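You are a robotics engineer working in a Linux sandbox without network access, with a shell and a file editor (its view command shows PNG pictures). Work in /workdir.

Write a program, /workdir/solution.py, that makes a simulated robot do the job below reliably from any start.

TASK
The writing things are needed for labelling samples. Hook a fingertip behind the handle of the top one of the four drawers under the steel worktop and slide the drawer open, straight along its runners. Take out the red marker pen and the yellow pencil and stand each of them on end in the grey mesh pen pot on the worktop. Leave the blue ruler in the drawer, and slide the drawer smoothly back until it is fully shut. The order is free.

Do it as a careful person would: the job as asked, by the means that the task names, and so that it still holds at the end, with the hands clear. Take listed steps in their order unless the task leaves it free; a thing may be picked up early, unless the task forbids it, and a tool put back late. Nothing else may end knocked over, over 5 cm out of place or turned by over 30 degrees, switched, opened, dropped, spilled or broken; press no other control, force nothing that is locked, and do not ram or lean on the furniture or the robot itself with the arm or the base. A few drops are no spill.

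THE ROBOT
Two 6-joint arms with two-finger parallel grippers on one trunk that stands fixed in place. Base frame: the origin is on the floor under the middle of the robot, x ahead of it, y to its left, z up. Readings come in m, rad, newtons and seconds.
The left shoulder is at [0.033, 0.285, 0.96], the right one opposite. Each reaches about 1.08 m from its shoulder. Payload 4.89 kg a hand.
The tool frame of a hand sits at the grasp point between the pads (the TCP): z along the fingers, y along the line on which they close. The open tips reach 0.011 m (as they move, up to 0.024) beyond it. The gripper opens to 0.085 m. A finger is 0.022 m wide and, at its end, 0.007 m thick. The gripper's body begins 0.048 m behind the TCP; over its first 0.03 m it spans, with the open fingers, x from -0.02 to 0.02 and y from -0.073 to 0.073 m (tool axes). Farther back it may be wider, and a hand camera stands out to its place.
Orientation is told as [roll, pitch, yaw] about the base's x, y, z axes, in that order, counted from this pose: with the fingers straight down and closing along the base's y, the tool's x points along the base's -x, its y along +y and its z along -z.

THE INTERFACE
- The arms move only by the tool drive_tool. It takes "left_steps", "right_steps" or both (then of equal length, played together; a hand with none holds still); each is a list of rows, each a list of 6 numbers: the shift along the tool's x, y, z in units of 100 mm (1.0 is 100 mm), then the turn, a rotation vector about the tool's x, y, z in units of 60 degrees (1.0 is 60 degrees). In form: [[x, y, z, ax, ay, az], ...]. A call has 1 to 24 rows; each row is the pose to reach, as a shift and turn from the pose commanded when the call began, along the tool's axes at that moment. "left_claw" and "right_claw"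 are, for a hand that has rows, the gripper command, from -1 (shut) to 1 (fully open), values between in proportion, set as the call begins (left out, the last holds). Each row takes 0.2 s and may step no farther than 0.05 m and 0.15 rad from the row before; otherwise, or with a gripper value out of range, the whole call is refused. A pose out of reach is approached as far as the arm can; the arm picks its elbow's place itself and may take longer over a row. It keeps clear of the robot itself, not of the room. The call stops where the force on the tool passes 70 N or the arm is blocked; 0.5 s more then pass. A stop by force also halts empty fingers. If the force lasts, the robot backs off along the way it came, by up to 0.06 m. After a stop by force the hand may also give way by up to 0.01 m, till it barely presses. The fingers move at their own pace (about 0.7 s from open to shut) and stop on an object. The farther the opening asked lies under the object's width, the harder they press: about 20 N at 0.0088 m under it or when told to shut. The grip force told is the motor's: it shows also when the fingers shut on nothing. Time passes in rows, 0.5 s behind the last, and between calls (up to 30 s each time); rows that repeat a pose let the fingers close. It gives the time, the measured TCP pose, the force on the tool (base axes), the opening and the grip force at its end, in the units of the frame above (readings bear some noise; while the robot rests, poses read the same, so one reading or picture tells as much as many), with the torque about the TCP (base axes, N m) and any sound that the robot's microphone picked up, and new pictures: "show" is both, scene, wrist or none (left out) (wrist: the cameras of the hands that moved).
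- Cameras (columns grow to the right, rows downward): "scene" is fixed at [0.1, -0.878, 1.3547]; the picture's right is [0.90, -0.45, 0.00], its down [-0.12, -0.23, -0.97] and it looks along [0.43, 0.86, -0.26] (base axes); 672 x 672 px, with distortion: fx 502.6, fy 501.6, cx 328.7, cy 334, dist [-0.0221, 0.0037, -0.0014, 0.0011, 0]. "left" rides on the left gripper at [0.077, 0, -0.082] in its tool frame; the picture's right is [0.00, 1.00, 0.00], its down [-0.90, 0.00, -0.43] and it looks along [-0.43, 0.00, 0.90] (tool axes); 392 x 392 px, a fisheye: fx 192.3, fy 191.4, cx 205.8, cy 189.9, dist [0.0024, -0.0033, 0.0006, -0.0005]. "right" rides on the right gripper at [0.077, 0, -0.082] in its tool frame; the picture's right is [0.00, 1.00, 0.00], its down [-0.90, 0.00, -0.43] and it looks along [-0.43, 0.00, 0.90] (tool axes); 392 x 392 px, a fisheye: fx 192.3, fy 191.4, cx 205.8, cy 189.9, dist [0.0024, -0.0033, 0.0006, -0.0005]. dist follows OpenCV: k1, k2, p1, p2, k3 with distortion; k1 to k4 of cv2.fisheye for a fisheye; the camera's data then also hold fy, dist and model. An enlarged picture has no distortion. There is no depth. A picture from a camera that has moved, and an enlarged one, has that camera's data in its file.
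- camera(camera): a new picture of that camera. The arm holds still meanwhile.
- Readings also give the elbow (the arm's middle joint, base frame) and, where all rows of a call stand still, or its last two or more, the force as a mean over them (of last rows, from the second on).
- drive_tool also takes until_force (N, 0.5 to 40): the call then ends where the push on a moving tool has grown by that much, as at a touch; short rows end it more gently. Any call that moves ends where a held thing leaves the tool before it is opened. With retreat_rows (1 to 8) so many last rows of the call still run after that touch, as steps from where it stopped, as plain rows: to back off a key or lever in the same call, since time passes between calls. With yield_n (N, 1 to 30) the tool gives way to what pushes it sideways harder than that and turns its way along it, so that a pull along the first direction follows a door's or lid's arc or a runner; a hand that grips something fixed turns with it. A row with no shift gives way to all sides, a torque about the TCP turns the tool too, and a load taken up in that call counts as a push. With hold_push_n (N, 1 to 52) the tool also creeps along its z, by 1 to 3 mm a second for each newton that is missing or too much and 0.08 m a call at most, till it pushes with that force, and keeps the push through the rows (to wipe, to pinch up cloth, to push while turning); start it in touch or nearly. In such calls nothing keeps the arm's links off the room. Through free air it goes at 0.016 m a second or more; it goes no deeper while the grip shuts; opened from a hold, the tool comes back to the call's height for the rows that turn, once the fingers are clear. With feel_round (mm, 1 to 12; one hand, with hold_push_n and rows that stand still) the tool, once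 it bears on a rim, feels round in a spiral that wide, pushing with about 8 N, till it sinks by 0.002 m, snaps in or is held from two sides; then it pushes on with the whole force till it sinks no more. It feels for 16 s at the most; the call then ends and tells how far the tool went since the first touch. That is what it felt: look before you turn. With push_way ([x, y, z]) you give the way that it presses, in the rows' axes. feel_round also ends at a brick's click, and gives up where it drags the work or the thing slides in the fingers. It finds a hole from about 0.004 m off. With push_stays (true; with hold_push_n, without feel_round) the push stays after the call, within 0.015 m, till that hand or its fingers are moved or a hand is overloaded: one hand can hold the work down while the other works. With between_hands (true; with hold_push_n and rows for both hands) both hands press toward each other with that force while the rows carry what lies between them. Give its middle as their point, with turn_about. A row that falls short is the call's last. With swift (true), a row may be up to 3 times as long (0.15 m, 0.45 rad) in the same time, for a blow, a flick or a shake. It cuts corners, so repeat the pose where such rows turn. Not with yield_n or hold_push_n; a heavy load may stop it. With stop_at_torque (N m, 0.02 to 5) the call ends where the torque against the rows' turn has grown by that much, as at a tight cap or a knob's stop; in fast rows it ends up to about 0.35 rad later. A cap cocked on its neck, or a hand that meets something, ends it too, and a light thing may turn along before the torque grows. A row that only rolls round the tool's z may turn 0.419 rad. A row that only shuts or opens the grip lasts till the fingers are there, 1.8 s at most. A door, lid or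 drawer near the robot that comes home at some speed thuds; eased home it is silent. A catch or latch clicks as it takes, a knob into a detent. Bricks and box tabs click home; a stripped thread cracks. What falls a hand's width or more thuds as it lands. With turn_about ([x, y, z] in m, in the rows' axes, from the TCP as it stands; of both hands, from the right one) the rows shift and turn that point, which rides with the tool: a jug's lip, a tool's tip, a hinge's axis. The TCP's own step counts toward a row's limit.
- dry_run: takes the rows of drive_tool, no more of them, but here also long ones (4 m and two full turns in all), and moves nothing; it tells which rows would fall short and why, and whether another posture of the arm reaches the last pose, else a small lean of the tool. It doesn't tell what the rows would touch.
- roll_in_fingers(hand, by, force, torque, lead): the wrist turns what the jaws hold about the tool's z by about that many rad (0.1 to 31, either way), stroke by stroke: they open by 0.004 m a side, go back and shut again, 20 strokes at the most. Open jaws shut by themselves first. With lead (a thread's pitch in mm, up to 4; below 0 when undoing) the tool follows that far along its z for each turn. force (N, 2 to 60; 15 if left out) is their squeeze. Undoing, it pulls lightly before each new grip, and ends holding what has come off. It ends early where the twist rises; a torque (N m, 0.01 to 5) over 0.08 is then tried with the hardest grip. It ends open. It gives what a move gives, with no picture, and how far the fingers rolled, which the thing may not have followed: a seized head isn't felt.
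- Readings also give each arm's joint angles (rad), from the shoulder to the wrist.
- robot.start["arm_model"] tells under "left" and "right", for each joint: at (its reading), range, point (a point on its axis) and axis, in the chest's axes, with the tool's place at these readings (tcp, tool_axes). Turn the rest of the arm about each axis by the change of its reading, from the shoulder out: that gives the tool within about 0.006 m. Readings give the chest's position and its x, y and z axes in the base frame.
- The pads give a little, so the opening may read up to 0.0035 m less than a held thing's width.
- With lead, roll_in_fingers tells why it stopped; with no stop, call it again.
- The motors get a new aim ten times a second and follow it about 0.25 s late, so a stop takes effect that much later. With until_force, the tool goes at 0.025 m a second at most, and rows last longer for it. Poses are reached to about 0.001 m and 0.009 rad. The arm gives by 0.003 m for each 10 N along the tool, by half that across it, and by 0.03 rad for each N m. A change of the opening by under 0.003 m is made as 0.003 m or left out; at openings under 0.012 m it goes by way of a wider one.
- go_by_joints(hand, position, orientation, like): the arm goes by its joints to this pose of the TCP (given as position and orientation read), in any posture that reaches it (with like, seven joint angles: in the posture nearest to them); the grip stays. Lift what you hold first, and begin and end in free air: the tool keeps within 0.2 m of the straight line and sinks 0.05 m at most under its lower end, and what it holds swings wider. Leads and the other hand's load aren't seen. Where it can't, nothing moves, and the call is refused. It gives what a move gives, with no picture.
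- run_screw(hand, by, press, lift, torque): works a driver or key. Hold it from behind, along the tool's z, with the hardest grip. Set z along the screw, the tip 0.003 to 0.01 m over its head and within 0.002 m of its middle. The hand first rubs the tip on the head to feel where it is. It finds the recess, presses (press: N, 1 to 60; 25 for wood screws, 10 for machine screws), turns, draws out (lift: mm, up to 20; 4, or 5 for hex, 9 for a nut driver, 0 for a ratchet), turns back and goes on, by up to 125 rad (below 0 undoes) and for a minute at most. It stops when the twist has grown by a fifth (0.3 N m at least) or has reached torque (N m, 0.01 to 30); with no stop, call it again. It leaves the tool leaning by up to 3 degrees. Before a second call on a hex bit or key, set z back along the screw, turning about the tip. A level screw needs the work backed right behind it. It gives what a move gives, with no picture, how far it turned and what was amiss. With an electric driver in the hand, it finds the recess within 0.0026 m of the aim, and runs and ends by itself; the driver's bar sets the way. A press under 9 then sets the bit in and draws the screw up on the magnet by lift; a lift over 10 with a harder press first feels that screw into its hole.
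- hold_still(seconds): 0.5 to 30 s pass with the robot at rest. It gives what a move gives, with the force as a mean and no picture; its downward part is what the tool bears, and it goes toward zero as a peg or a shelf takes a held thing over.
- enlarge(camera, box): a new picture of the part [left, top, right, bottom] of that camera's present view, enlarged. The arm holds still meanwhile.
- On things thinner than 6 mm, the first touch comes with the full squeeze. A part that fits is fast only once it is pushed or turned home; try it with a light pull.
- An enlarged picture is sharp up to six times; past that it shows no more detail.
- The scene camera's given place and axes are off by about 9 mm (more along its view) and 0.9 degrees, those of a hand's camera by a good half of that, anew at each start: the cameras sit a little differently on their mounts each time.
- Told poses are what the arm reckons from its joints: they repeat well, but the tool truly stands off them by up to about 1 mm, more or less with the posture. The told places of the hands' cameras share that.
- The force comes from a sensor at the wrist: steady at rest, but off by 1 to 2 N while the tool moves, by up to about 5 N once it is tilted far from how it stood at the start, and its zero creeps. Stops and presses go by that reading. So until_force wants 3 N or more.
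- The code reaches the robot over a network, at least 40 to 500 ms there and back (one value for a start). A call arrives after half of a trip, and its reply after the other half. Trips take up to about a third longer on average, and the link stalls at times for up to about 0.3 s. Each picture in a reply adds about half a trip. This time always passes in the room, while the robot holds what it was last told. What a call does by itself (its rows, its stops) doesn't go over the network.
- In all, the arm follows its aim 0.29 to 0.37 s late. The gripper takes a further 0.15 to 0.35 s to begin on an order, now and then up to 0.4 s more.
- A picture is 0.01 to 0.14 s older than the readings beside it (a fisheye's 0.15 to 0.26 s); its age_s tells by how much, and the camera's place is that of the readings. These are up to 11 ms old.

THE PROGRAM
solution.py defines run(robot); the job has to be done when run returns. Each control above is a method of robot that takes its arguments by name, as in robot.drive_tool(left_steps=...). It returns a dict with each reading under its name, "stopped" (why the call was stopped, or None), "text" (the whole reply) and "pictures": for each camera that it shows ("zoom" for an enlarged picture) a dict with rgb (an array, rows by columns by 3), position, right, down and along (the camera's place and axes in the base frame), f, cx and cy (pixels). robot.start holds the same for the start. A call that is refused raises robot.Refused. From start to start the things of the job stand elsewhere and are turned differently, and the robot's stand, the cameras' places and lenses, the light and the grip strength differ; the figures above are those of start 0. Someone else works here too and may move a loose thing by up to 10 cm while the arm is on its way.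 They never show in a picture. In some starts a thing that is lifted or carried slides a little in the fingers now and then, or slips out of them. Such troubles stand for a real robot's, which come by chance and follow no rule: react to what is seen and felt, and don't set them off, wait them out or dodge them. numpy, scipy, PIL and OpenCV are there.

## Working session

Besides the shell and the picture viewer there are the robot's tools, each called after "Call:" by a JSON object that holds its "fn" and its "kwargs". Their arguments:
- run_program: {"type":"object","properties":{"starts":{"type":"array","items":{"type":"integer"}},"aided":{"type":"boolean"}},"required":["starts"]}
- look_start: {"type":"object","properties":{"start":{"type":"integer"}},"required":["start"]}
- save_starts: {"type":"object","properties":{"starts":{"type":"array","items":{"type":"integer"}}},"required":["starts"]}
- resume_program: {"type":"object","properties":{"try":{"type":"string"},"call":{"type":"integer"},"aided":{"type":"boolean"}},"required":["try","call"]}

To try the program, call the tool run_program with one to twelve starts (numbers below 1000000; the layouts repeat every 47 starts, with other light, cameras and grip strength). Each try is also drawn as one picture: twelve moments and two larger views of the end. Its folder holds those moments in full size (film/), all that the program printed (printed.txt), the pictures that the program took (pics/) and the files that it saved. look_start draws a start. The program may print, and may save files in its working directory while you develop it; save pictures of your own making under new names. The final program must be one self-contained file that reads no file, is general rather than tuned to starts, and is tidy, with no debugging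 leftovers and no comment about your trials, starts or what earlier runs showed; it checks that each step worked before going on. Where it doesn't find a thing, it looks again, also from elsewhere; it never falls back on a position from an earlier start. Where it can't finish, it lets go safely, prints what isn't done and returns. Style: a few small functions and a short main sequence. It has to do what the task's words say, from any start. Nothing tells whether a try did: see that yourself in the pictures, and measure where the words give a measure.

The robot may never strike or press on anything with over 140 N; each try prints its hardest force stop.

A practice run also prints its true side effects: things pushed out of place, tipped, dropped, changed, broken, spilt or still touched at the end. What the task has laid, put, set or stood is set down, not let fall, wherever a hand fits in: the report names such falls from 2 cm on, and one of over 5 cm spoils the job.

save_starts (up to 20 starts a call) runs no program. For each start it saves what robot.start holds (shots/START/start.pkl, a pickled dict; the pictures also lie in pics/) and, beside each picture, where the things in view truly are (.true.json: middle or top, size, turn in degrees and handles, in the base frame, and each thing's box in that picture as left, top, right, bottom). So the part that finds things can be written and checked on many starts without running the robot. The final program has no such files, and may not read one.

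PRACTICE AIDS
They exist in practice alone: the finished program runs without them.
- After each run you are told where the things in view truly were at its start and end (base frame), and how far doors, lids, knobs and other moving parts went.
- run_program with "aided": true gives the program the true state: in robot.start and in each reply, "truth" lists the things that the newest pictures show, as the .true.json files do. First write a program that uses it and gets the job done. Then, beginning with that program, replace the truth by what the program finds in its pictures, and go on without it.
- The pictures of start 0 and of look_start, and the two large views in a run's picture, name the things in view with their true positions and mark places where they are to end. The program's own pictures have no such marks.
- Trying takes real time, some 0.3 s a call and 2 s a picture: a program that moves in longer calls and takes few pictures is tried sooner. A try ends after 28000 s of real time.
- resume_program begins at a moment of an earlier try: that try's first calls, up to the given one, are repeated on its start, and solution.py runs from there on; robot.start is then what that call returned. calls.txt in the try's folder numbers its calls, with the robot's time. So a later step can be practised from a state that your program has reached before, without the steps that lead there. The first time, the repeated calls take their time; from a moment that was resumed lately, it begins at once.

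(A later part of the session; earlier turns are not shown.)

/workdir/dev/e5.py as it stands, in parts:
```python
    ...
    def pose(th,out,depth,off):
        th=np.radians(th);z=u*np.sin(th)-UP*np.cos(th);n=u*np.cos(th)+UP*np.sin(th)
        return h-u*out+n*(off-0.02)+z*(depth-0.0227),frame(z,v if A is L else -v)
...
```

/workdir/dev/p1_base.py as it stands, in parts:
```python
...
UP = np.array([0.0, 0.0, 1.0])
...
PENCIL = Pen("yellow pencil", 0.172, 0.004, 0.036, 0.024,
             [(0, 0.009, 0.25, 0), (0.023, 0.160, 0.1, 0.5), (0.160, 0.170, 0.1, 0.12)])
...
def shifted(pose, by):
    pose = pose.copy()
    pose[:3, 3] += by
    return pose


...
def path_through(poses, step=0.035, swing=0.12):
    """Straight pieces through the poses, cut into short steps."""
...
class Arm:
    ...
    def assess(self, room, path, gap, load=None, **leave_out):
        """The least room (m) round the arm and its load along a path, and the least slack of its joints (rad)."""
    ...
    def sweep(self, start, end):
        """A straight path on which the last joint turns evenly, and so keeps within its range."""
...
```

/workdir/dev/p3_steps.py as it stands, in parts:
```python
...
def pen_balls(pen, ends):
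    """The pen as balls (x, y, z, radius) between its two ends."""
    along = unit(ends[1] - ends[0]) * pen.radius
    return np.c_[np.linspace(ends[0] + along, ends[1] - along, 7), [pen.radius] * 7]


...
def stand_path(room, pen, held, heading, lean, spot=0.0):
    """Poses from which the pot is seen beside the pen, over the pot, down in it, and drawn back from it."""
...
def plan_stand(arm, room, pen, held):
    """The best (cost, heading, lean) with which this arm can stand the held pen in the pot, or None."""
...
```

View /tmp/m.png

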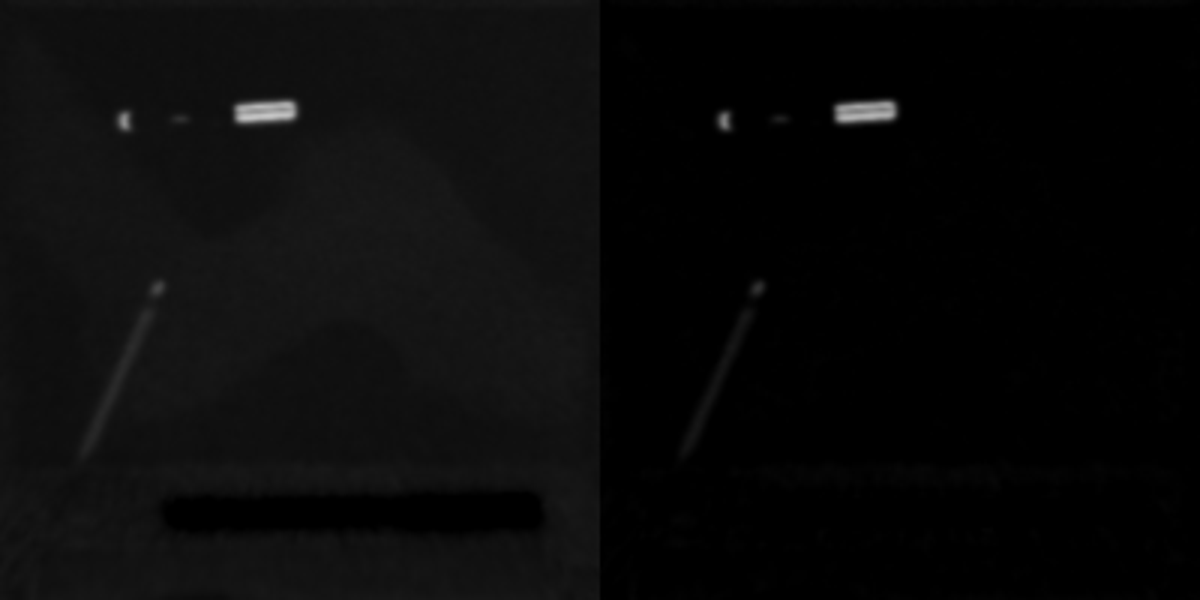

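```bash
cd /workdir; sed -n '/^ 66 /,/^ 80 /p' runs/012_start12/log.txt | cut -c1-230; cat > /tmp/d2.py <<'E'
import sys; sys.path.insert(0,'/workdir/dev')
exec(open('/workdir/dev/data.py').read()); exec(open('/workdir/dev/p3_steps.py').read())
P=load('runs/012_start12');p=[p for p in P if p['n']==69][0]
room=p['room'];room.opening=0.465;room.pot=np.array([1.0669,-0.1504,0.91]);room.pot_top=0.14
class A(Arm):
    def __init__(s,side):
        s.side=side;s.sign=1 if side=='left' else -1;s.shoulder=np.array([0.06,0.42*s.sign,0.96]);s.gap=0
arm=A('right');arm.pose=p['pose']
held=np.array([[-0.0354, -0.0016, 0.0177], [0.1344, -0.0016, 0.0453]]);pen=PENCIL
plan=plan_stand(arm,room,pen,held);print(plan)
sight,over,down,clear=stand_path(room,pen,held,*plan[1:],np.array([-0.0048,0.0199,0]))
load=pen_balls(pen,held)
print(arm.assess(room,arm.pose[None],0,load),arm.assess(room,over[None],0,load),arm.assess(room,down[None],0,load,pot=False))
for first,last in sorted(itertools.product((0, 0.06, 0.12, 0.2), repeat=2), key=sum):
    middle = arm.sweep(shifted(arm.pose, first * UP), shifted(over, last * UP))
    path = path_through([arm.pose, *middle, over]);print(first,last,arm.assess(room,path,0,load))
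E
python3 /tmp/d2.py
```

```text
 66 camera stand_pen [pencil [0.594, 0.154, 0.978] yaw -40.0 z [0.974, 0.982]]
      # pen_in_hand ['yellow pencil'] -> [[-0.0354, -0.0012, 0.0177], [0.1344, -0.0012, 0.0453]] score 0.97 TRUEMOVE [-3.0, -2.0, -0.0] SEENMOVE [-0.0, -1.0, 1.0]
 67 drive_tool travel<stand_pen right n=18 t=165.2 p=[0.9545, -0.1301, 1.1763] F=[-0.8, -0.5, -1.5] gap=0.0073
 69 camera stand_pen [pencil [0.939, -0.143, 1.124] yaw 37.0 z [1.061, 1.188]]
      # find_pot [] -> [1.0669, -0.1504, 0.91] score 0.94 ERR 1
      # pen_in_hand ['yellow pencil'] -> [[-0.0354, -0.0016, 0.0177], [0.1344, -0.0016, 0.0453]] score 0.96 TRUEMOVE [-2.0, -2.0, -1.0] SEENMOVE [-0.0, -2.0, 1.0]
      # pen_in_pot ['red marker'] -> [[1.0527, -0.1524, 0.913], [1.1103, -0.1442, 1.0348]] score 0.73 ERR 1
      # free_spot [] -> [-0.0048, 0.0199, 0.0]
 71 camera stand_pen
      # pen_in_hand ['yellow pencil'] -> [[-0.0354, -0.0015, 0.0177], [0.1344, -0.0015, 0.0453]] score 0.96 TRUEMOVE [-2.0, -2.0, -1.0] SEENMOVE [-0.0, -2.0, 1.0]
 72 drive_tool travel<stand_pen right n=3 t=170.5 p=[0.9559, -0.1307, 1.1774] F=[-0.5, -0.8, -1.3] gap=0.0073
 74 camera stand_pen [pencil [0.94, -0.143, 1.125] yaw 36.0 z [1.062, 1.189]]
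      # find_pot [] -> [1.0669, -0.1516, 0.91] score 0.96 ERR 1
      # pen_in_hand ['yellow pencil'] -> [[-0.0355, -0.0015, 0.0184], [0.1348, -0.0015, 0.0424]] score 0.95 TRUEMOVE [-2.0, -1.0, -1.0] SEENMOVE [0.0, -2.0, 0.0]
      # pen_in_pot ['red marker'] -> [[1.0561, -0.1516, 0.913], [1.1099, -0.1446, 1.0366]] score 0.72 ERR 1
      # free_spot [] -> [0.0048, -0.0199, -0.0]
 76 camera stand_pen
      # pen_in_hand ['yellow pencil'] -> [[-0.0355, -0.0015, 0.0184], [0.1348, -0.0015, 0.0424]] score 0.95 TRUEMOVE [-2.0, -1.0, -1.0] SEENMOVE [0.0, -2.0, 0.0]
 77 drive_tool travel<stand_pen right n=3 t=175.8 p=[0.9551, -0.1319, 1.1764] F=[-0.2, -0.5, -1.7] gap=0.0073
 79 camera stand_pen [pencil [0.94, -0.145, 1.124] yaw 37.0 z [1.061, 1.188]]
      # find_pot [] -> [1.0669, -0.1516, 0.91] score 0.94 ERR 1
      # pen_in_hand ['yellow pencil'] -> [[-0.0354, -0.0018, 0.0177], [0.1344, -0.0018, 0.0453]] score 0.95 TRUEMOVE [-2.0, -2.0, -0.0] SEENMOVE [-0.0, -2.0, 1.0]
      # pen_in_pot ['red marker'] -> [[1.0561, -0.1516, 0.913], [1.11, -0.145, 1.0366]] score 0.73 ERR 1
      # free_spot [] -> [0.0048, -0.0199, -0.0]
 81 camera stand_pen
      # pen_in_hand ['yellow pencil'] -> [[-0.0354, -0.0015, 0.0177], [0.1344, -0.0015, 0.0453]] score 0.95 TRUEMOVE [-2.0, -2.0, -0.0] SEENMOVE [-0.0, -2.0, 1.0]
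 82 drive_tool travel<stand_pen right n=3 t=181.2 p=[0.956, -0.1317, 1.1763] F=[-0.3, -0.2, -2.0] gap=0.0073
 84 camera stand_pen [pencil [0.94, -0.144, 1.124] yaw 36.0 z [1.061, 1.188]]
      # find_pot [] -> [1.0669, -0.1516, 0.91] score 0.94 ERR 1
      # pen_in_hand ['yellow pencil'] -> [[-0.0354, -0.0012, 0.0177], [0.1344, -0.0012, 0.0453]] score 0.95 TRUEMOVE [-2.0, -1.0, -1.0] SEENMOVE [-0.0, -1.0, 1.0]
      # pen_in_pot ['red marker'] -> [[1.0549, -0.1516, 0.913], [1.11, -0.1446, 1.036]] score 0.71 ERR 0
      # free_spot [] -> [0.0048, -0.0199, -0.0]
      # stand_pen ['yellow pencil'] -> None
 86 camera lay_pen
      # pen_in_hand ['yellow pencil'] -> [[-0.0354, -0.0012, 0.0177], [0.1344, -0.0012, 0.0453]] score 0.95 TRUEMOVE [-2.0, -1.0, -1.0] SEENMOVE [-0.0, -1.0, 1.0]
 87 drive_tool travel<lay_pen right n=13 t=188.6 p=[0.7627, -0.0843, 1.0414] F=[0.1, -0.1, -1.0] gap=0.0073
 88 drive_tool travel<lay_pen right n=12 t=191.7 p=[0.5841, -0.0412, 0.919] F=[-0.2, -0.8, -0.1] gap=0.0067
 89 drive_tool lay_pen right n=6 t=193.6 p=[0.5838, -0.0424, 0.8187] F=[0.0, -0.4, -0.3] gap=0.0067
 90 drive_tool feel<lay_pen right n=6 t=195.6 p=[0.5842, -0.0406, 0.7942] F=[-0.2, 0.9, 2.5] gap=0.0067
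 91 drive_tool jaws<lay_pen right n=5 t=197.9 p=[0.5841, -0.0408, 0.7932] F=[-0.2, -0.6, -0.1] gap=0.0240
 92 drive_tool lay_pen right n=6 t=199.8 p=[0.5842, -0.0568, 0.8925] F=[-0.3, -0.5, -0.1] gap=0.0240
      # lay_pen ['yellow pencil'] -> None
 93 drive_tool travel<look_at<locate_pot right n=20 t=205.3 p=[0.9588, -0.1522, 1.1437] F=[-1.0, -0.4, -0.9] gap=0.0853
 95 camera look_at<locate_pot [pencil [0.585, 0.01, 0.771] yaw -90.0 z [0.767, 0.775]]
      # find_pot [] -> [1.0657, -0.1504, 0.91] score 0.93 ERR 2
 96 drive_tool travel<look_at<locate_pen right n=15 t=210.3 p=[0.5668, 0.0129, 1.0814] F=[0.3, -0.6, -0.3] gap=0.0853
 98 camera look_at<locate_pen
      # find_pen ['yellow pencil'] -> [[0.5813, -0.0742, 0.771], [0.5798, 0.0978, 0.771]] score 0.94 ERR 5
      # plan_grasp ['yellow pencil'] -> ['right', [[0.5813, -0.0742, 0.771], [0.5798, 0.0978, 0.771]], 8, 0]
 99 drive_tool travel<take_pen right n=18 t=217.2 p=[0.5813, -0.0553, 0.8923] F=[-0.5, 0.1, -0.2] gap=0.0245
101 camera take_pen
      # find_pen ['yellow pencil'] -> [[0.5828, 0.0985, 0.771], [0.587, -0.0735, 0.771]] score 0.93 ERR 3
102 drive_tool take_pen right n=5 t=220.8 p=[0.586, -0.0444, 0.8182] F=[-0.3, -0.5, 0.0] gap=0.0245
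103 drive_tool feel<take_pen right n=15 t=224.5 p=[0.586, -0.0408, 0.7928] F=[0.1, -0.5, -0.1] gap=0.0245 STOP stopped in row 15 (right hand): the force on the tool changed by as much as was asked; the
104 drive_tool take_pen right n=1 t=225.5 p=[0.5858, -0.041, 0.7938] F=[-0.2, -0.8, -0.3] gap=0.0245
105 drive_tool jaws<take_pen right n=5 t=227.8 p=[0.5858, -0.041, 0.7939] F=[-0.3, -0.4, 0.2] gap=0.0067
106 drive_tool take_pen right n=12 t=230.9 p=[0.5857, -0.0409, 1.0006] F=[-0.1, -0.4, -1.1] gap=0.0067
      # take_pen ['yellow pencil'] -> [[-0.0354, 0.0005, 0.0181], [0.1349, 0.0006, 0.0421]]
108 camera stand_pen [pencil [0.584, 0.01, 0.978] yaw -88.0 z [0.973, 0.983]]
      # pen_in_hand ['yellow pencil'] -> [[-0.0353, -0.0, 0.0174], [0.1345, -0.0, 0.0451]] score 0.98 TRUEMOVE [-3.0, -1.0, -1.0] SEENMOVE [-0.0, -1.0, 1.0]
109 drive_tool travel<stand_pen right n=13 t=236.1 p=[0.7772, -0.0874, 1.0934] F=[-0.5, -0.3, -1.5] gap=0.0067
110 drive_tool travel<stand_pen right n=12 t=239.2 p=[0.9543, -0.1307, 1.1764] F=[-0.9, -0.8, -1.7] gap=0.0067
112 camera stand_pen [pencil [0.938, -0.143, 1.124] yaw 35.0 z [1.06, 1.188]]
      # find_pot [] -> [1.0669, -0.1516, 0.91] score 0.94 ERR 1
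      # pen_in_hand ['yellow pencil'] -> [[-0.0349, -0.0008, 0.0174], [0.1349, -0.0008, 0.0451]] score 0.96 TRUEMOVE [-2.0, -2.0, -1.0] SEENMOVE [0.0, -1.0, 1.0]
      # pen_in_pot ['red marker'] -> [[1.0561, -0.1516, 0.913], [1.11, -0.1453, 1.0366]] score 0.72 ERR 1
      # free_spot [] -> [0.0048, -0.0199, -0.0]
114 camera stand_pen
      # pen_in_hand ['yellow pencil'] -> [[-0.0349, -0.0008, 0.0174], [0.1349, -0.0008, 0.0451]] score 0.96 TRUEMOVE [-2.0, -2.0, -1.0] SEENMOVE [0.0, -1.0, 1.0]
115 drive_tool travel<stand_pen right n=3 t=244.6 p=[0.9557, -0.1315, 1.1773] F=[-0.7, -0.6, -1.8] gap=0.0067
117 camera stand_pen [pencil [0.939, -0.144, 1.125] yaw 36.0 z [1.061, 1.189]]
      # find_pot [] -> [1.0669, -0.1516, 0.91] score 0.96 ERR 1
      # pen_in_hand ['yellow pencil'] -> [[-0.0354, -0.0009, 0.0181], [0.1349, -0.0009, 0.0421]] score 0.96 TRUEMOVE [-2.0, -1.0, -1.0] SEENMOVE [0.0, -1.0, 0.0]
      # pen_in_pot ['red marker'] -> [[1.0527, -0.1551, 0.913], [1.1098, -0.1427, 1.0347]] score 0.71 ERR 1
      # free_spot [] -> [-0.0048, 0.0199, 0.0]
119 camera stand_pen
      # pen_in_hand ['yellow pencil'] -> [[-0.0354, -0.0009, 0.0181], [0.1349, -0.0009, 0.0421]] score 0.96 TRUEMOVE [-2.0, -1.0, -1.0] SEENMOVE [0.0, -1.0, 0.0]
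120 drive_tool travel<stand_pen right n=3 t=249.9 p=[0.9561, -0.1325, 1.1762] F=[-0.9, -0.5, -1.8] gap=0.0067
122 camera stand_pen [pencil [0.94, -0.145, 1.124] yaw 36.0 z [1.06, 1.188]]
      # find_pot [] -> [1.0669, -0.1504, 0.91] score 0.94 ERR 1
      # pen_in_hand ['yellow pencil'] -> [[-0.0349, -0.0004, 0.0174], [0.1349, -0.0004, 0.0451]] score 0.96 TRUEMOVE [-2.0, -1.0, -1.0] SEENMOVE [0.0, -1.0, 1.0]
      # pen_in_pot ['red marker'] -> [[1.0527, -0.1538, 0.913], [1.1099, -0.1416, 1.0347]] score 0.71 ERR 1
      # free_spot [] -> [-0.0048, 0.0199, 0.0]
124 camera stand_pen
      # pen_in_hand ['yellow pencil'] -> [[-0.0353, -0.0004, 0.0174], [0.1345, -0.0004, 0.0451]] score 0.96 TRUEMOVE [-2.0, -1.0, -1.0] SEENMOVE [-0.0, -1.0, 1.0]
125 drive_tool travel<stand_pen right n=3 t=255.2 p=[0.9551, -0.1306, 1.1771] F=[-0.4, -0.7, -1.7] gap=0.0067
127 camera stand_pen [pencil [0.939, -0.143, 1.125] yaw 36.0 z [1.061, 1.189]]
      # find_pot [] -> [1.0669, -0.1516, 0.91] score 0.96 ERR 1
      # pen_in_hand ['yellow pencil'] -> [[-0.0353, -0.0006, 0.0174], [0.1345, -0.0006, 0.0451]] score 0.96 TRUEMOVE [-2.0, -1.0, -1.0] SEENMOVE [-0.0, -1.0, 1.0]
      # pen_in_pot ['red marker'] -> [[1.0527, -0.1516, 0.913], [1.1102, -0.1451, 1.035]] score 0.72 ERR 1
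      # free_spot [] -> [0.0048, -0.0199, -0.0]
      # stand_pen ['yellow pencil'] -> None
129 camera lay_pen
      # pen_in_hand ['yellow pencil'] -> [[-0.0353, -0.0006, 0.0174], [0.1345, -0.0006, 0.0451]] score 0.96 TRUEMOVE [-2.0, -1.0, -1.0] SEENMOVE [-0.0, -1.0, 1.0]
130 drive_tool travel<lay_pen right n=13 t=262.7 p=[0.7618, -0.0824, 1.0423] F=[-0.2, -0.7, -1.2] gap=0.0067
131 drive_tool travel<lay_pen right n=12 t=265.9 p=[0.5844, -0.0415, 0.9176] F=[0.1, -0.8, -0.3] gap=0.0067
132 drive_tool lay_pen right n=5 t=267.6 p=[0.585, -0.0415, 0.8185] F=[-0.1, -0.7, -0.4] gap=0.0067
133 drive_tool feel<lay_pen right n=5 t=269.4 p=[0.584, -0.0409, 0.7944] F=[-0.1, -0.5, 0.9] gap=0.0067
134 drive_tool jaws<lay_pen right n=5 t=271.7 p=[0.5839, -0.041, 0.7934] F=[0.0, -0.3, -0.5] gap=0.0240
135 drive_tool lay_pen right n=5 t=273.4 p=[0.5838, -0.057, 0.8924] F=[-0.3, -0.8, -0.9] gap=0.0240
      # lay_pen ['yellow pencil'] -> None
136 drive_tool travel<look_at<locate_pot right n=20 t=279.1 p=[0.959, -0.1529, 1.1435] F=[-1.0, -0.7, -0.8] gap=0.0853
138 camera look_at<locate_pot [pencil [0.584, 0.011, 0.771] yaw -90.0 z [0.766, 0.776]]
      # find_pot [] -> [1.0669, -0.1504, 0.91] score 0.93 ERR 1
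139 drive_tool travel<look_at<locate_pen right n=15 t=284.1 p=[0.5676, 0.0135, 1.0813] F=[-0.2, -0.5, -0.3] gap=0.0853
141 camera look_at<locate_pen
      # find_pen ['yellow pencil'] -> [[0.58, 0.0981, 0.771], [0.58, -0.0739, 0.771]] score 0.92 ERR 4
      # plan_grasp ['yellow pencil'] -> ['right', [[0.58, 0.0981, 0.771], [0.58, -0.0739, 0.771]], 8, 0]
142 drive_tool travel<take_pen right n=18 t=291.3 p=[0.5791, 0.0779, 0.8911] F=[-0.1, -1.0, 0.6] gap=0.0240
144 camera take_pen
      # find_pen ['yellow pencil'] -> [[0.5833, 0.0959, 0.771], [0.5844, -0.0761, 0.771]] score 0.96 ERR 1
145 drive_tool take_pen right n=4 t=294.2 p=[0.5836, 0.067, 0.8189] F=[-0.2, -0.5, 0.4] gap=0.0240
146 drive_tool feel<take_pen right n=15 t=297.9 p=[0.5835, 0.0629, 0.7928] F=[0.1, -0.3, 0.6] gap=0.0240 STOP stopped in row 15 (right hand): the force on the tool changed by as much as was asked; the
147 drive_tool take_pen right n=1 t=298.8 p=[0.5835, 0.063, 0.7938] F=[0.1, -0.7, 0.2] gap=0.0240
148 drive_tool jaws<take_pen right n=5 t=300.9 p=[0.5837, 0.0631, 0.7939] F=[-0.2, -0.4, 0.4] gap=0.0067
149 drive_tool take_pen right n=12 t=304.1 p=[0.5836, 0.0632, 1.0009] F=[-0.2, -0.5, 0.0] gap=0.0067
      # take_pen ['yellow pencil'] -> [[-0.0357, 0.0003, 0.0181], [0.1346, -0.0006, 0.0421]]
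151 camera stand_pen [pencil [0.584, 0.011, 0.979] yaw -90.0 z [0.974, 0.983]]
      # pen_in_hand ['yellow pencil'] -> [[-0.0357, 0.0001, 0.0181], [0.1346, 0.0001, 0.0421]] score 0.98 TRUEMOVE [-1.0, -0.0, -1.0] SEENMOVE [0.0, 0.0, 0.0]
152 drive_tool travel<stand_pen right n=16 t=309.8 p=[0.9556, -0.1293, 1.177] F=[-0.9, -0.6, -1.3] gap=0.0067
154 camera stand_pen [pencil [0.939, -0.141, 1.124] yaw -145.0 z [1.06, 1.189]]
      # find_pot [] -> [1.0669, -0.1504, 0.91] score 0.95 ERR 1
      # pen_in_hand ['yellow pencil'] -> [[-0.0357, 0.0002, 0.0181], [0.1346, 0.0002, 0.0421]] score 0.92 TRUEMOVE [-1.0, 0.0, -0.0] SEENMOVE [0.0, 0.0, 0.0]
      # pen_in_pot ['red marker'] -> [[1.0527, -0.1524, 0.913], [1.1106, -0.1472, 1.0348]] score 0.74 ERR 2
      # free_spot [] -> [-0.0048, 0.0199, 0.0]
156 camera stand_pen
      # pen_in_hand ['yellow pencil'] -> [[-0.0357, 0.0006, 0.0181], [0.1346, 0.0006, 0.0421]] score 0.92 TRUEMOVE [-1.0, 0.0, -0.0] SEENMOVE [0.0, 1.0, 0.0]
157 drive_tool travel<stand_pen right n=3 t=315.3 p=[0.9561, -0.1299, 1.1769] F=[-0.6, 0.0, -1.6] gap=0.0067
159 camera stand_pen [pencil [0.939, -0.142, 1.125] yaw -145.0 z [1.06, 1.189]]
      # find_pot [] -> [1.0669, -0.1504, 0.91] score 0.95 ERR 1
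      # pen_in_hand ['yellow pencil'] -> [[-0.0357, 0.0006, 0.0181], [0.1346, 0.0006, 0.0421]] score 0.92 TRUEMOVE [-2.0, 0.0, -1.0] SEENMOVE [0.0, 1.0, 0.0]
      # pen_in_pot ['red marker'] -> [[1.0527, -0.1538, 0.913], [1.1101, -0.1431, 1.0347]] score 0.73 ERR 1
      # free_spot [] -> [-0.0048, 0.0199, 0.0]
161 camera stand_pen
      # pen_in_hand ['yellow pencil'] -> [[-0.0357, 0.0005, 0.0181], [0.1346, 0.0005, 0.0421]] score 0.92 TRUEMOVE [-2.0, 0.0, -1.0] SEENMOVE [0.0, 1.0, 0.0]
162 drive_tool travel<stand_pen right n=3 t=320.7 p=[0.9553, -0.1316, 1.1767] F=[-0.4, -0.7, -1.4] gap=0.0067
164 camera stand_pen [pencil [0.938, -0.144, 1.124] yaw -145.0 z [1.06, 1.189]]
      # find_pot [] -> [1.0669, -0.1516, 0.91] score 0.95 ERR 1
      # pen_in_hand ['yellow pencil'] -> [[-0.0357, 0.0008, 0.0181], [0.1346, 0.0008, 0.0421]] score 0.92 TRUEMOVE [-1.0, -0.0, -1.0] SEENMOVE [0.0, 1.0, 0.0]
      # pen_in_pot ['red marker'] -> [[1.0527, -0.1516, 0.913], [1.1102, -0.1447, 1.035]] score 0.72 ERR 1
      # free_spot [] -> [0.0048, -0.0199, -0.0]
166 camera stand_pen
      # pen_in_hand ['yellow pencil'] -> [[-0.0357, 0.0006, 0.0181], [0.1346, 0.0006, 0.0421]] score 0.92 TRUEMOVE [-1.0, -0.0, -1.0] SEENMOVE [0.0, 1.0, 0.0]
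167 drive_tool travel<stand_pen right n=3 t=326.0 p=[0.9552, -0.1316, 1.1771] F=[-0.3, -0.5, -1.3] gap=0.0067
169 camera stand_pen [pencil [0.939, -0.144, 1.124] yaw -145.0 z [1.06, 1.189]]
      # find_pot [] -> [1.0669, -0.1516, 0.91] score 0.94 ERR 1
      # pen_in_hand ['yellow pencil'] -> [[-0.0357, 0.0005, 0.0181], [0.1346, 0.0005, 0.0421]] score 0.92 TRUEMOVE [-1.0, -0.0, -0.0] SEENMOVE [0.0, 1.0, 0.0]
      # pen_in_pot ['red marker'] -> [[1.0527, -0.1516, 0.913], [1.1104, -0.1463, 1.0349]] score 0.72 ERR 1
      # free_spot [] -> [0.0048, -0.0199, -0.0]
      # stand_pen ['yellow pencil'] -> None
171 camera lay_pen
      # pen_in_hand ['yellow pencil'] -> [[-0.0357, 0.0004, 0.0181], [0.1346, 0.0004, 0.0421]] score 0.92 TRUEMOVE [-1.0, -0.0, -0.0] SEENMOVE [0.0, 1.0, 0.0]
172 drive_tool travel<lay_pen right n=13 t=333.4 p=[0.761, -0.0833, 1.043] F=[0.0, -0.6, -1.2] gap=0.0067
173 drive_tool travel<lay_pen right n=12 t=336.5 p=[0.584, -0.0409, 0.9188] F=[0.5, -0.5, -0.1] gap=0.0067
174 drive_tool lay_pen right n=6 t=338.4 p=[0.5845, -0.0407, 0.8182] F=[-0.6, -0.6, -0.1] gap=0.0067
175 drive_tool feel<lay_pen right n=5 t=340.1 p=[0.5841, -0.041, 0.7937] F=[-0.1, -0.4, 0.4] gap=0.0067
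176 drive_tool jaws<lay_pen right n=5 t=342.3 p=[0.584, -0.0411, 0.7936] F=[0.1, -0.5, 0.1] gap=0.0240
177 drive_tool lay_pen right n=5 t=344.0 p=[0.5835, -0.0549, 0.8927] F=[0.1, -0.4, -1.2] gap=0.0240
< truncated lines 159-350 >
... -0.0] SEENMOVE [-0.0, -2.0, 1.0]
      # pen_in_pot ['red marker'] -> [[1.0527, -0.1551, 0.913], [1.1097, -0.142, 1.0347]] score 0.72 ERR 1
      # free_spot [] -> [-0.0048, 0.0199, 0.0]
      # stand_pen ['yellow pencil'] -> None
322 camera lay_pen
      # pen_in_hand ['yellow pencil'] -> [[-0.0356, -0.0017, 0.0175], [0.1342, -0.0017, 0.0445]] score 0.96 TRUEMOVE [-3.0, -1.0, -0.0] SEENMOVE [-0.0, -2.0, 1.0]
323 drive_tool travel<lay_pen right n=13 t=598.0 p=[0.7612, -0.0859, 1.0418] F=[-0.1, -0.4, -0.9] gap=0.0073
324 drive_tool travel<lay_pen right n=12 t=601.1 p=[0.5841, -0.04, 0.9198] F=[0.2, -0.6, -1.0] gap=0.0073
325 drive_tool lay_pen right n=6 t=603.0 p=[0.5833, -0.0409, 0.8187] F=[0.4, -0.4, 0.0] gap=0.0073
326 drive_tool feel<lay_pen right n=6 t=604.9 p=[0.5843, -0.0412, 0.7941] F=[-0.4, -0.5, 2.3] gap=0.0067
327 drive_tool jaws<lay_pen right n=5 t=607.0 p=[0.5844, -0.0411, 0.7933] F=[0.0, -0.3, -0.2] gap=0.0240
328 drive_tool lay_pen right n=6 t=608.9 p=[0.585, -0.0569, 0.8924] F=[0.1, -0.1, -0.7] gap=0.0240
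      # lay_pen ['yellow pencil'] -> None
329 drive_tool travel<look_at<locate_pot right n=20 t=614.5 p=[0.9586, -0.1494, 1.144] F=[-1.2, -0.1, -1.2] gap=0.0853
331 camera look_at<locate_pot [pencil [0.585, 0.01, 0.771] yaw -90.0 z [0.767, 0.775]]
      # find_pot [] -> [1.0669, -0.1504, 0.91] score 0.94 ERR 1
332 drive_tool travel<look_at<locate_pen right n=15 t=619.4 p=[0.567, 0.0126, 1.0819] F=[0.0, -0.9, 0.0] gap=0.0853
334 camera look_at<locate_pen
      # find_pen ['yellow pencil'] -> [[0.5821, -0.0751, 0.771], [0.5795, 0.0968, 0.771]] score 0.94 ERR 4
      # plan_grasp ['yellow pencil'] -> ['right', [[0.5821, -0.0751, 0.771], [0.5795, 0.0968, 0.771]], 8, 0]
335 drive_tool travel<take_pen right n=18 t=626.6 p=[0.5821, -0.0563, 0.8919] F=[-0.2, -0.6, -0.5] gap=0.0240
337 camera take_pen
      # find_pen ['yellow pencil'] -> [[0.5827, 0.0971, 0.771], [0.5871, -0.0748, 0.771]] score 0.93 ERR 1
338 drive_tool take_pen right n=4 t=630.1 p=[0.5868, -0.0454, 0.8179] F=[0.2, -0.6, -0.2] gap=0.0240
339 drive_tool feel<take_pen right n=15 t=633.8 p=[0.5861, -0.0413, 0.7928] F=[-0.2, -0.8, 0.3] gap=0.0240 STOP stopped in row 15 (right hand): the force on the tool changed by as much as was asked; the
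340 drive_tool take_pen right n=1 t=634.7 p=[0.5866, -0.0416, 0.7937] F=[-0.2, -0.4, -0.4] gap=0.0240
341 drive_tool jaws<take_pen right n=5 t=636.8 p=[0.5868, -0.0415, 0.7939] F=[-0.1, -0.6, -0.5] gap=0.0067
342 drive_tool take_pen right n=12 t=639.9 p=[0.5855, -0.042, 1.0005] F=[-0.1, -0.9, -1.3] gap=0.0067
      # take_pen ['yellow pencil'] -> [[-0.0362, -0.0006, 0.018], [0.1341, 0.0002, 0.0423]]
344 camera stand_pen [pencil [0.584, 0.009, 0.978] yaw -88.0 z [0.973, 0.983]]
      # pen_in_hand ['yellow pencil'] -> [[-0.0362, -0.0003, 0.018], [0.1341, -0.0003, 0.0423]] score 0.98 TRUEMOVE [-2.0, 0.0, -1.0] SEENMOVE [0.0, -0.0, 0.0]
345 drive_tool travel<stand_pen right n=13 t=645.1 p=[0.7791, -0.0881, 1.0928] F=[0.0, -0.4, -1.2] gap=0.0067
346 drive_tool travel<stand_pen right n=12 t=648.2 p=[0.9551, -0.1299, 1.1764] F=[-0.6, -0.4, -1.9] gap=0.0067
348 camera stand_pen [pencil [0.939, -0.142, 1.124] yaw 36.0 z [1.06, 1.189]]
      # find_pot [] -> [1.0669, -0.1516, 0.91] score 0.95 ERR 1
      # pen_in_hand ['yellow pencil'] -> [[-0.0362, -0.0006, 0.018], [0.1341, -0.0006, 0.0423]] score 0.95 TRUEMOVE [-1.0, -1.0, -0.0] SEENMOVE [0.0, -0.0, 0.0]
      # pen_in_pot ['red marker'] -> [[1.0527, -0.1516, 0.913], [1.1105, -0.1477, 1.0349]] score 0.72 ERR 2
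      # free_spot [] -> [0.0048, -0.0199, -0.0]
350 camera stand_pen [pencil [0.939, -0.142, 1.124] yaw 36.0 z [1.06, 1.189]]
      # pen_in_hand ['yellow pencil'] -> [[-0.0362, -0.0006, 0.018], [0.1341, -0.0006, 0.0423]] score 0.95 TRUEMOVE [-1.0, -1.0, -0.0] SEENMOVE [0.0, -0.0, 0.0]
351 drive_tool travel<stand_pen right n=3 t=653.6 p=[0.9558, -0.1315, 1.1764] F=[-0.8, -0.4, -2.2] gap=0.0067
353 camera stand_pen [pencil [0.94, -0.144, 1.124] yaw 36.0 z [1.06, 1.189]]
      # find_pot [] -> [1.0669, -0.1516, 0.91] score 0.95 ERR 1
      # pen_in_hand ['yellow pencil'] -> [[-0.0362, -0.001, 0.018], [0.1341, -0.001, 0.0423]] score 0.96 TRUEMOVE [-1.0, -1.0, -0.0] SEENMOVE [0.0, -1.0, 0.0]
      # pen_in_pot ['red marker'] -> [[1.0527, -0.1551, 0.913], [1.1098, -0.1427, 1.0347]] score 0.72 ERR 1
      # free_spot [] -> [-0.0048, 0.0199, 0.0]
355 camera stand_pen
      # pen_in_hand ['yellow pencil'] -> [[-0.0362, -0.001, 0.018], [0.1341, -0.001, 0.0423]] score 0.96 TRUEMOVE [-1.0, -1.0, -0.0] SEENMOVE [0.0, -1.0, 0.0]
356 drive_tool travel<stand_pen right n=3 t=659.0 p=[0.9558, -0.1318, 1.1775] F=[-0.1, -0.8, -1.9] gap=0.0067
358 camera stand_pen [pencil [0.94, -0.144, 1.125] yaw 36.0 z [1.061, 1.19]]
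      # find_pot [] -> [1.0669, -0.1516, 0.91] score 0.95 ERR 1
      # pen_in_hand ['yellow pencil'] -> [[-0.0362, -0.0005, 0.018], [0.1341, -0.0005, 0.0423]] score 0.96 TRUEMOVE [-1.0, -1.0, -0.0] SEENMOVE [0.0, -0.0, 0.0]
      # pen_in_pot ['red marker'] -> [[1.0549, -0.1516, 0.913], [1.1101, -0.1451, 1.036]] score 0.72 ERR 1
      # free_spot [] -> [0.0048, -0.0199, -0.0]
360 camera stand_pen
      # pen_in_hand ['yellow pencil'] -> [[-0.0362, -0.0005, 0.018], [0.1341, -0.0005, 0.0423]] score 0.96 TRUEMOVE [-1.0, -1.0, -0.0] SEENMOVE [0.0, -0.0, 0.0]
361 drive_tool travel<stand_pen right n=3 t=664.5 p=[0.9549, -0.1316, 1.1767] F=[0.1, -0.8, -2.1] gap=0.0067
363 camera stand_pen [pencil [0.939, -0.144, 1.124] yaw 36.0 z [1.06, 1.188]]
      # find_pot [] -> [1.0669, -0.1516, 0.91] score 0.93 ERR 1
      # pen_in_hand ['yellow pencil'] -> [[-0.0362, -0.0007, 0.018], [0.1341, -0.0007, 0.0423]] score 0.95 TRUEMOVE [-1.0, -1.0, 0.0] SEENMOVE [0.0, -0.0, 0.0]
      # pen_in_pot ['red marker'] -> [[1.0561, -0.1516, 0.913], [1.1099, -0.1446, 1.0366]] score 0.72 ERR 1
      # free_spot [] -> [0.0048, -0.0199, -0.0]
      # stand_pen ['yellow pencil'] -> None
365 camera lay_pen [pencil [0.939, -0.144, 1.125] yaw 36.0 z [1.061, 1.189]]
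      # pen_in_hand ['yellow pencil'] -> [[-0.0362, -0.0007, 0.018], [0.1341, -0.0007, 0.0423]] score 0.95 TRUEMOVE [-2.0, -1.0, -1.0] SEENMOVE [0.0, -0.0, 0.0]
366 drive_tool travel<lay_pen right n=13 t=671.9 p=[0.7622, -0.0841, 1.0414] F=[0.0, -1.0, -1.4] gap=0.0067
367 drive_tool travel<lay_pen right n=12 t=675.0 p=[0.5839, -0.0404, 0.9188] F=[0.6, -0.6, -1.0] gap=0.0067
368 drive_tool lay_pen right n=6 t=676.9 p=[0.5841, -0.0404, 0.819] F=[-0.3, -0.4, -0.2] gap=0.0067
369 drive_tool feel<lay_pen right n=6 t=679.1 p=[0.5844, -0.0414, 0.7939] F=[0.2, -0.6, 0.2] gap=0.0067 STOP stopped in row 6 (right hand): the force on the tool changed by as much as was asked; the 
370 drive_tool jaws<lay_pen right n=5 t=681.5 p=[0.5844, -0.0414, 0.7939] F=[0.2, -0.2, -0.3] gap=0.0240
371 drive_tool lay_pen right n=5 t=683.2 p=[0.5838, -0.0554, 0.8929] F=[0.0, -0.4, -1.0] gap=0.0240
      # lay_pen ['yellow pencil'] -> None
372 drive_tool travel<look_at<locate_pot right n=20 t=688.7 p=[0.9588, -0.1511, 1.1458] F=[-0.8, -0.8, -0.8] gap=0.0848
374 camera look_at<locate_pot [pencil [0.584, 0.01, 0.771] yaw -90.0 z [0.766, 0.776]]
      # find_pot [] -> [1.0669, -0.1504, 0.91] score 0.94 ERR 1
375 drive_tool travel<look_at<locate_pen right n=15 t=693.7 p=[0.5663, 0.0112, 1.0805] F=[0.2, -1.2, -0.1] gap=0.0848
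377 camera look_at<locate_pen
      # find_pen ['yellow pencil'] -> [[0.5791, 0.0963, 0.771], [0.5808, -0.0757, 0.771]] score 0.92 ERR 4
      # plan_grasp ['yellow pencil'] -> ['right', [[0.5791, 0.0963, 0.771], [0.5808, -0.0757, 0.771]], 8, 0]
378 drive_tool travel<take_pen right n=18 t=700.4 p=[0.5792, 0.0763, 0.8919] F=[-0.2, -0.6, 0.3] gap=0.0240
380 camera take_pen
      # find_pen ['yellow pencil'] -> [[0.5821, 0.0945, 0.771], [0.5838, -0.0774, 0.771]] score 0.96 ERR 2
381 drive_tool take_pen right n=4 t=703.5 p=[0.5821, 0.0653, 0.818] F=[0.1, -0.4, 0.2] gap=0.0240
382 drive_tool feel<take_pen right n=15 t=707.2 p=[0.5833, 0.0616, 0.7927] F=[0.0, -0.5, 1.0] gap=0.0240 STOP stopped in row 15 (right hand): the force on the tool changed by as much as was asked; the
383 drive_tool take_pen right n=1 t=708.1 p=[0.5832, 0.0617, 0.7938] F=[0.0, -0.5, 0.3] gap=0.0240
384 drive_tool jaws<take_pen right n=5 t=710.4 p=[0.5831, 0.0617, 0.7939] F=[0.0, -0.5, 0.3] gap=0.0067
385 drive_tool take_pen right n=12 t=713.5 p=[0.584, 0.062, 1.0005] F=[0.1, -0.6, -0.6] gap=0.0067
      # take_pen ['yellow pencil'] -> [[-0.0357, 0.0007, 0.0182], [0.1347, 0.0007, 0.0418]]
387 camera stand_pen [pencil [0.584, 0.01, 0.978] yaw -90.0 z [0.973, 0.983]]
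      # pen_in_hand ['yellow pencil'] -> [[-0.0357, 0.0, 0.0182], [0.1347, 0.0, 0.0418]] score 0.98 TRUEMOVE [-1.0, -0.0, -0.0] SEENMOVE [0.0, -1.0, 0.0]
388 drive_tool travel<stand_pen right n=16 t=719.2 p=[0.955, -0.1299, 1.1781] F=[-0.4, -0.7, -2.3] gap=0.0067
390 camera stand_pen [pencil [0.938, -0.142, 1.126] yaw -145.0 z [1.062, 1.19]]
      # find_pot [] -> [1.0657, -0.1504, 0.91] score 0.94 ERR 2
      # pen_in_hand ['yellow pencil'] -> [[-0.0357, 0.001, 0.0182], [0.1347, 0.001, 0.0418]] score 0.92 TRUEMOVE [-1.0, -0.0, -1.0] SEENMOVE [0.0, 0.0, 0.0]
      # pen_in_pot ['red marker'] -> [[1.0549, -0.1524, 0.913], [1.1088, -0.1441, 1.0365]] score 0.73 ERR 0
      # free_spot [] -> [-0.0048, 0.0199, 0.0]
392 camera stand_pen
      # pen_in_hand ['yellow pencil'] -> [[-0.0357, 0.001, 0.0182], [0.1347, 0.001, 0.0418]] score 0.92 TRUEMOVE [-1.0, -0.0, -1.0] SEENMOVE [0.0, 0.0, 0.0]
393 drive_tool travel<stand_pen right n=3 t=724.6 p=[0.9541, -0.1312, 1.1771] F=[-0.1, -0.4, -1.5] gap=0.0067
395 camera stand_pen [pencil [0.937, -0.143, 1.124] yaw -146.0 z [1.06, 1.189]]
      # find_pot [] -> [1.0669, -0.1504, 0.91] score 0.94 ERR 1
      # pen_in_hand ['yellow pencil'] -> [[-0.0357, 0.0009, 0.0182], [0.1347, 0.0009, 0.0418]] score 0.92 TRUEMOVE [-1.0, -1.0, -0.0] SEENMOVE [0.0, 0.0, 0.0]
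      # pen_in_pot ['red marker'] -> [[1.0527, -0.1538, 0.913], [1.1098, -0.1424, 1.0348]] score 0.73 ERR 1
      # free_spot [] -> [-0.0048, 0.0199, 0.0]
397 camera stand_pen
      # pen_in_hand ['yellow pencil'] -> [[-0.0357, 0.0009, 0.0182], [0.1347, 0.0009, 0.0418]] score 0.92 TRUEMOVE [-1.0, -1.0, -0.0] SEENMOVE [0.0, 0.0, 0.0]
398 drive_tool travel<stand_pen right n=3 t=730.0 p=[0.9559, -0.1303, 1.1758] F=[-0.2, -0.4, -1.6] gap=0.0067
400 camera stand_pen [pencil [0.939, -0.142, 1.124] yaw -145.0 z [1.059, 1.188]]
      # find_pot [] -> [1.0669, -0.1504, 0.91] score 0.95 ERR 1
      # pen_in_hand ['yellow pencil'] -> [[-0.0357, 0.0006, 0.0182], [0.1347, 0.0006, 0.0418]] score 0.92 TRUEMOVE [-2.0, -1.0, -1.0] SEENMOVE [0.0, -0.0, 0.0]
      # pen_in_pot ['red marker'] -> [[1.0527, -0.1538, 0.913], [1.1098, -0.1424, 1.0348]] score 0.73 ERR 1
      # free_spot [] -> [-0.0048, 0.0199, 0.0]
402 camera stand_pen
      # pen_in_hand ['yellow pencil'] -> [[-0.0357, 0.0004, 0.0182], [0.1347, 0.0004, 0.0418]] score 0.92 TRUEMOVE [-2.0, -1.0, -1.0] SEENMOVE [0.0, -0.0, 0.0]
403 drive_tool travel<stand_pen right n=3 t=735.2 p=[0.955, -0.1304, 1.1769] F=[-0.1, -0.8, -2.1] gap=0.0067
405 camera stand_pen [pencil [0.938, -0.143, 1.125] yaw -145.0 z [1.06, 1.189]]
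      # find_pot [] -> [1.0669, -0.1504, 0.91] score 0.93 ERR 1
      # pen_in_hand ['yellow pencil'] -> [[-0.0357, 0.0005, 0.0182], [0.1347, 0.0005, 0.0418]] score 0.92 TRUEMOVE [-1.0, -1.0, -1.0] SEENMOVE [0.0, -0.0, 0.0]
      # pen_in_pot ['red marker'] -> [[1.0527, -0.1538, 0.913], [1.1098, -0.1424, 1.0348]] score 0.73 ERR 1
      # free_spot [] -> [-0.0048, 0.0199, 0.0]
      # stand_pen ['yellow pencil'] -> None
407 camera lay_pen
      # pen_in_hand ['yellow pencil'] -> [[-0.0357, 0.0005, 0.0182], [0.1347, 0.0005, 0.0418]] score 0.92 TRUEMOVE [-1.0, -1.0, -1.0] SEENMOVE [0.0, -0.0, 0.0]
408 drive_tool travel<lay_pen right n=13 t=742.6 p=[0.7612, -0.0836, 1.0436] F=[0.0, -0.6, -1.1] gap=0.0067
409 drive_tool travel<lay_pen right n=12 t=745.8 p=[0.5841, -0.0403, 0.9185] F=[0.4, -0.6, -0.5] gap=0.0067
410 drive_tool lay_pen right n=6 t=747.7 p=[0.5845, -0.0408, 0.8185] F=[0.3, -0.7, 0.1] gap=0.0067
411 drive_tool feel<lay_pen right n=6 t=749.8 p=[0.5841, -0.0408, 0.7937] F=[0.4, 0.0, 0.8] gap=0.0067
412 drive_tool jaws<lay_pen right n=5 t=751.9 p=[0.584, -0.0409, 0.7937] F=[0.3, -0.3, -0.5] gap=0.0240
413 drive_tool lay_pen right n=5 t=753.6 p=[0.5835, -0.0544, 0.8921] F=[0.2, -0.2, -1.2] gap=0.0240
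      # lay_pen ['yellow pencil'] -> None
414 drive_tool travel<look_at<locate_pot right n=20 t=759.1 p=[0.959, -0.1484, 1.1454] F=[-0.6, -0.5, -0.9] gap=0.0853
416 camera look_at<locate_pot [pencil [0.584, 0.011, 0.771] yaw 90.0 z [0.766, 0.776]]
      # find_pot [] -> [1.0669, -0.1504, 0.91] score 0.94 ERR 1
417 drive_tool travel<shut_drawer right n=13 t=764.7 p=[0.5883, -0.0641, 1.0266] F=[0.2, -0.7, -1.1] gap=0.0000
418 drive_tool travel<shut_drawer right n=12 t=767.8 p=[0.2474, 0.0115, 0.9186] F=[-0.1, -1.0, -0.4] gap=0.0000
419 drive_tool shut_drawer right n=6 t=769.7 p=[0.2838, 0.0128, 0.8093] F=[0.3, -0.6, -0.1] gap=0.0000
420 drive_tool shut_drawer right n=24 t=775.2 p=[0.7317, 0.0107, 0.8046] F=[-5.6, 0.0, -1.0] gap=0.0000
421 drive_tool feel<shut_drawer right n=21 t=779.4 p=[0.7599, 0.0116, 0.8044] F=[-1.2, -0.6, -1.8] gap=0.0000 STOP stopped in row 18 (right hand): the force on the tool changed by as much as was asked; the !!heard click
422 drive_tool shut_drawer right n=6 t=781.3 p=[0.6382, 0.0126, 0.9185] F=[0.7, -0.8, -1.1] gap=0.0000
      # shut_drawer [] -> None
423 drive_tool travel<take_turn right n=13 t=784.6 p=[0.5335, -0.3128, 1.1321] F=[-0.2, -0.6, -1.0] gap=0.0000
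424 drive_tool travel<take_turn right n=12 t=787.7 p=[0.4408, -0.6083, 1.3324] F=[0.3, -0.1, -0.4] gap=0.0000
(np.float64(1.6732430738315265), array([0.81925729, 0.5734261 , 0.        ]), 5)
(np.float64(0.10440659961852132), np.float64(0.30114762871099704)) (np.float64(0.03133473344647064), np.float64(0.21977391544529473)) (np.float64(0.015334733446470742), np.float64(0.46771376071082466))
0 0 (np.float64(0.02305566141472092), np.float64(0.21977391544529473))
0 0.06 (np.float64(0.03133473344647064), np.float64(-0.2))
0.06 0 (np.float64(0.03133473344647064), np.float64(-0.2))
0 0.12 (np.float64(0.03133473344647064), np.float64(-0.2))
0.06 0.06 (np.float64(0.03133473344647064), np.float64(-0.2))
0.12 0 (np.float64(0.03133473344647064), np.float64(-0.2))
0.06 0.12 (np.float64(0.03133473344647064), np.float64(-0.2))
0.12 0.06 (np.float64(0.03133473344647064), np.float64(-0.2))
0 0.2 (np.float64(0.03133473344647064), np.float64(-0.2))
0.2 0 (np.float64(0.03133473344647064), np.float64(-0.2))
0.12 0.12 (np.float64(0.03133473344647064), np.float64(-0.2))
0.06 0.2 (np.float64(0.03133473344647064), np.float64(-0.2))
0.2 0.06 (np.float64(0.03133473344647064), np.float64(-0.2))
0.12 0.2 (np.float64(0.03133473344647064), np.float64(-0.2))
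0.2 0.12 (np.float64(0.03133473344647064), np.float64(-0.2))
0.2 0.2 (np.float64(0.03133473344647064), np.float64(-0.2))
```

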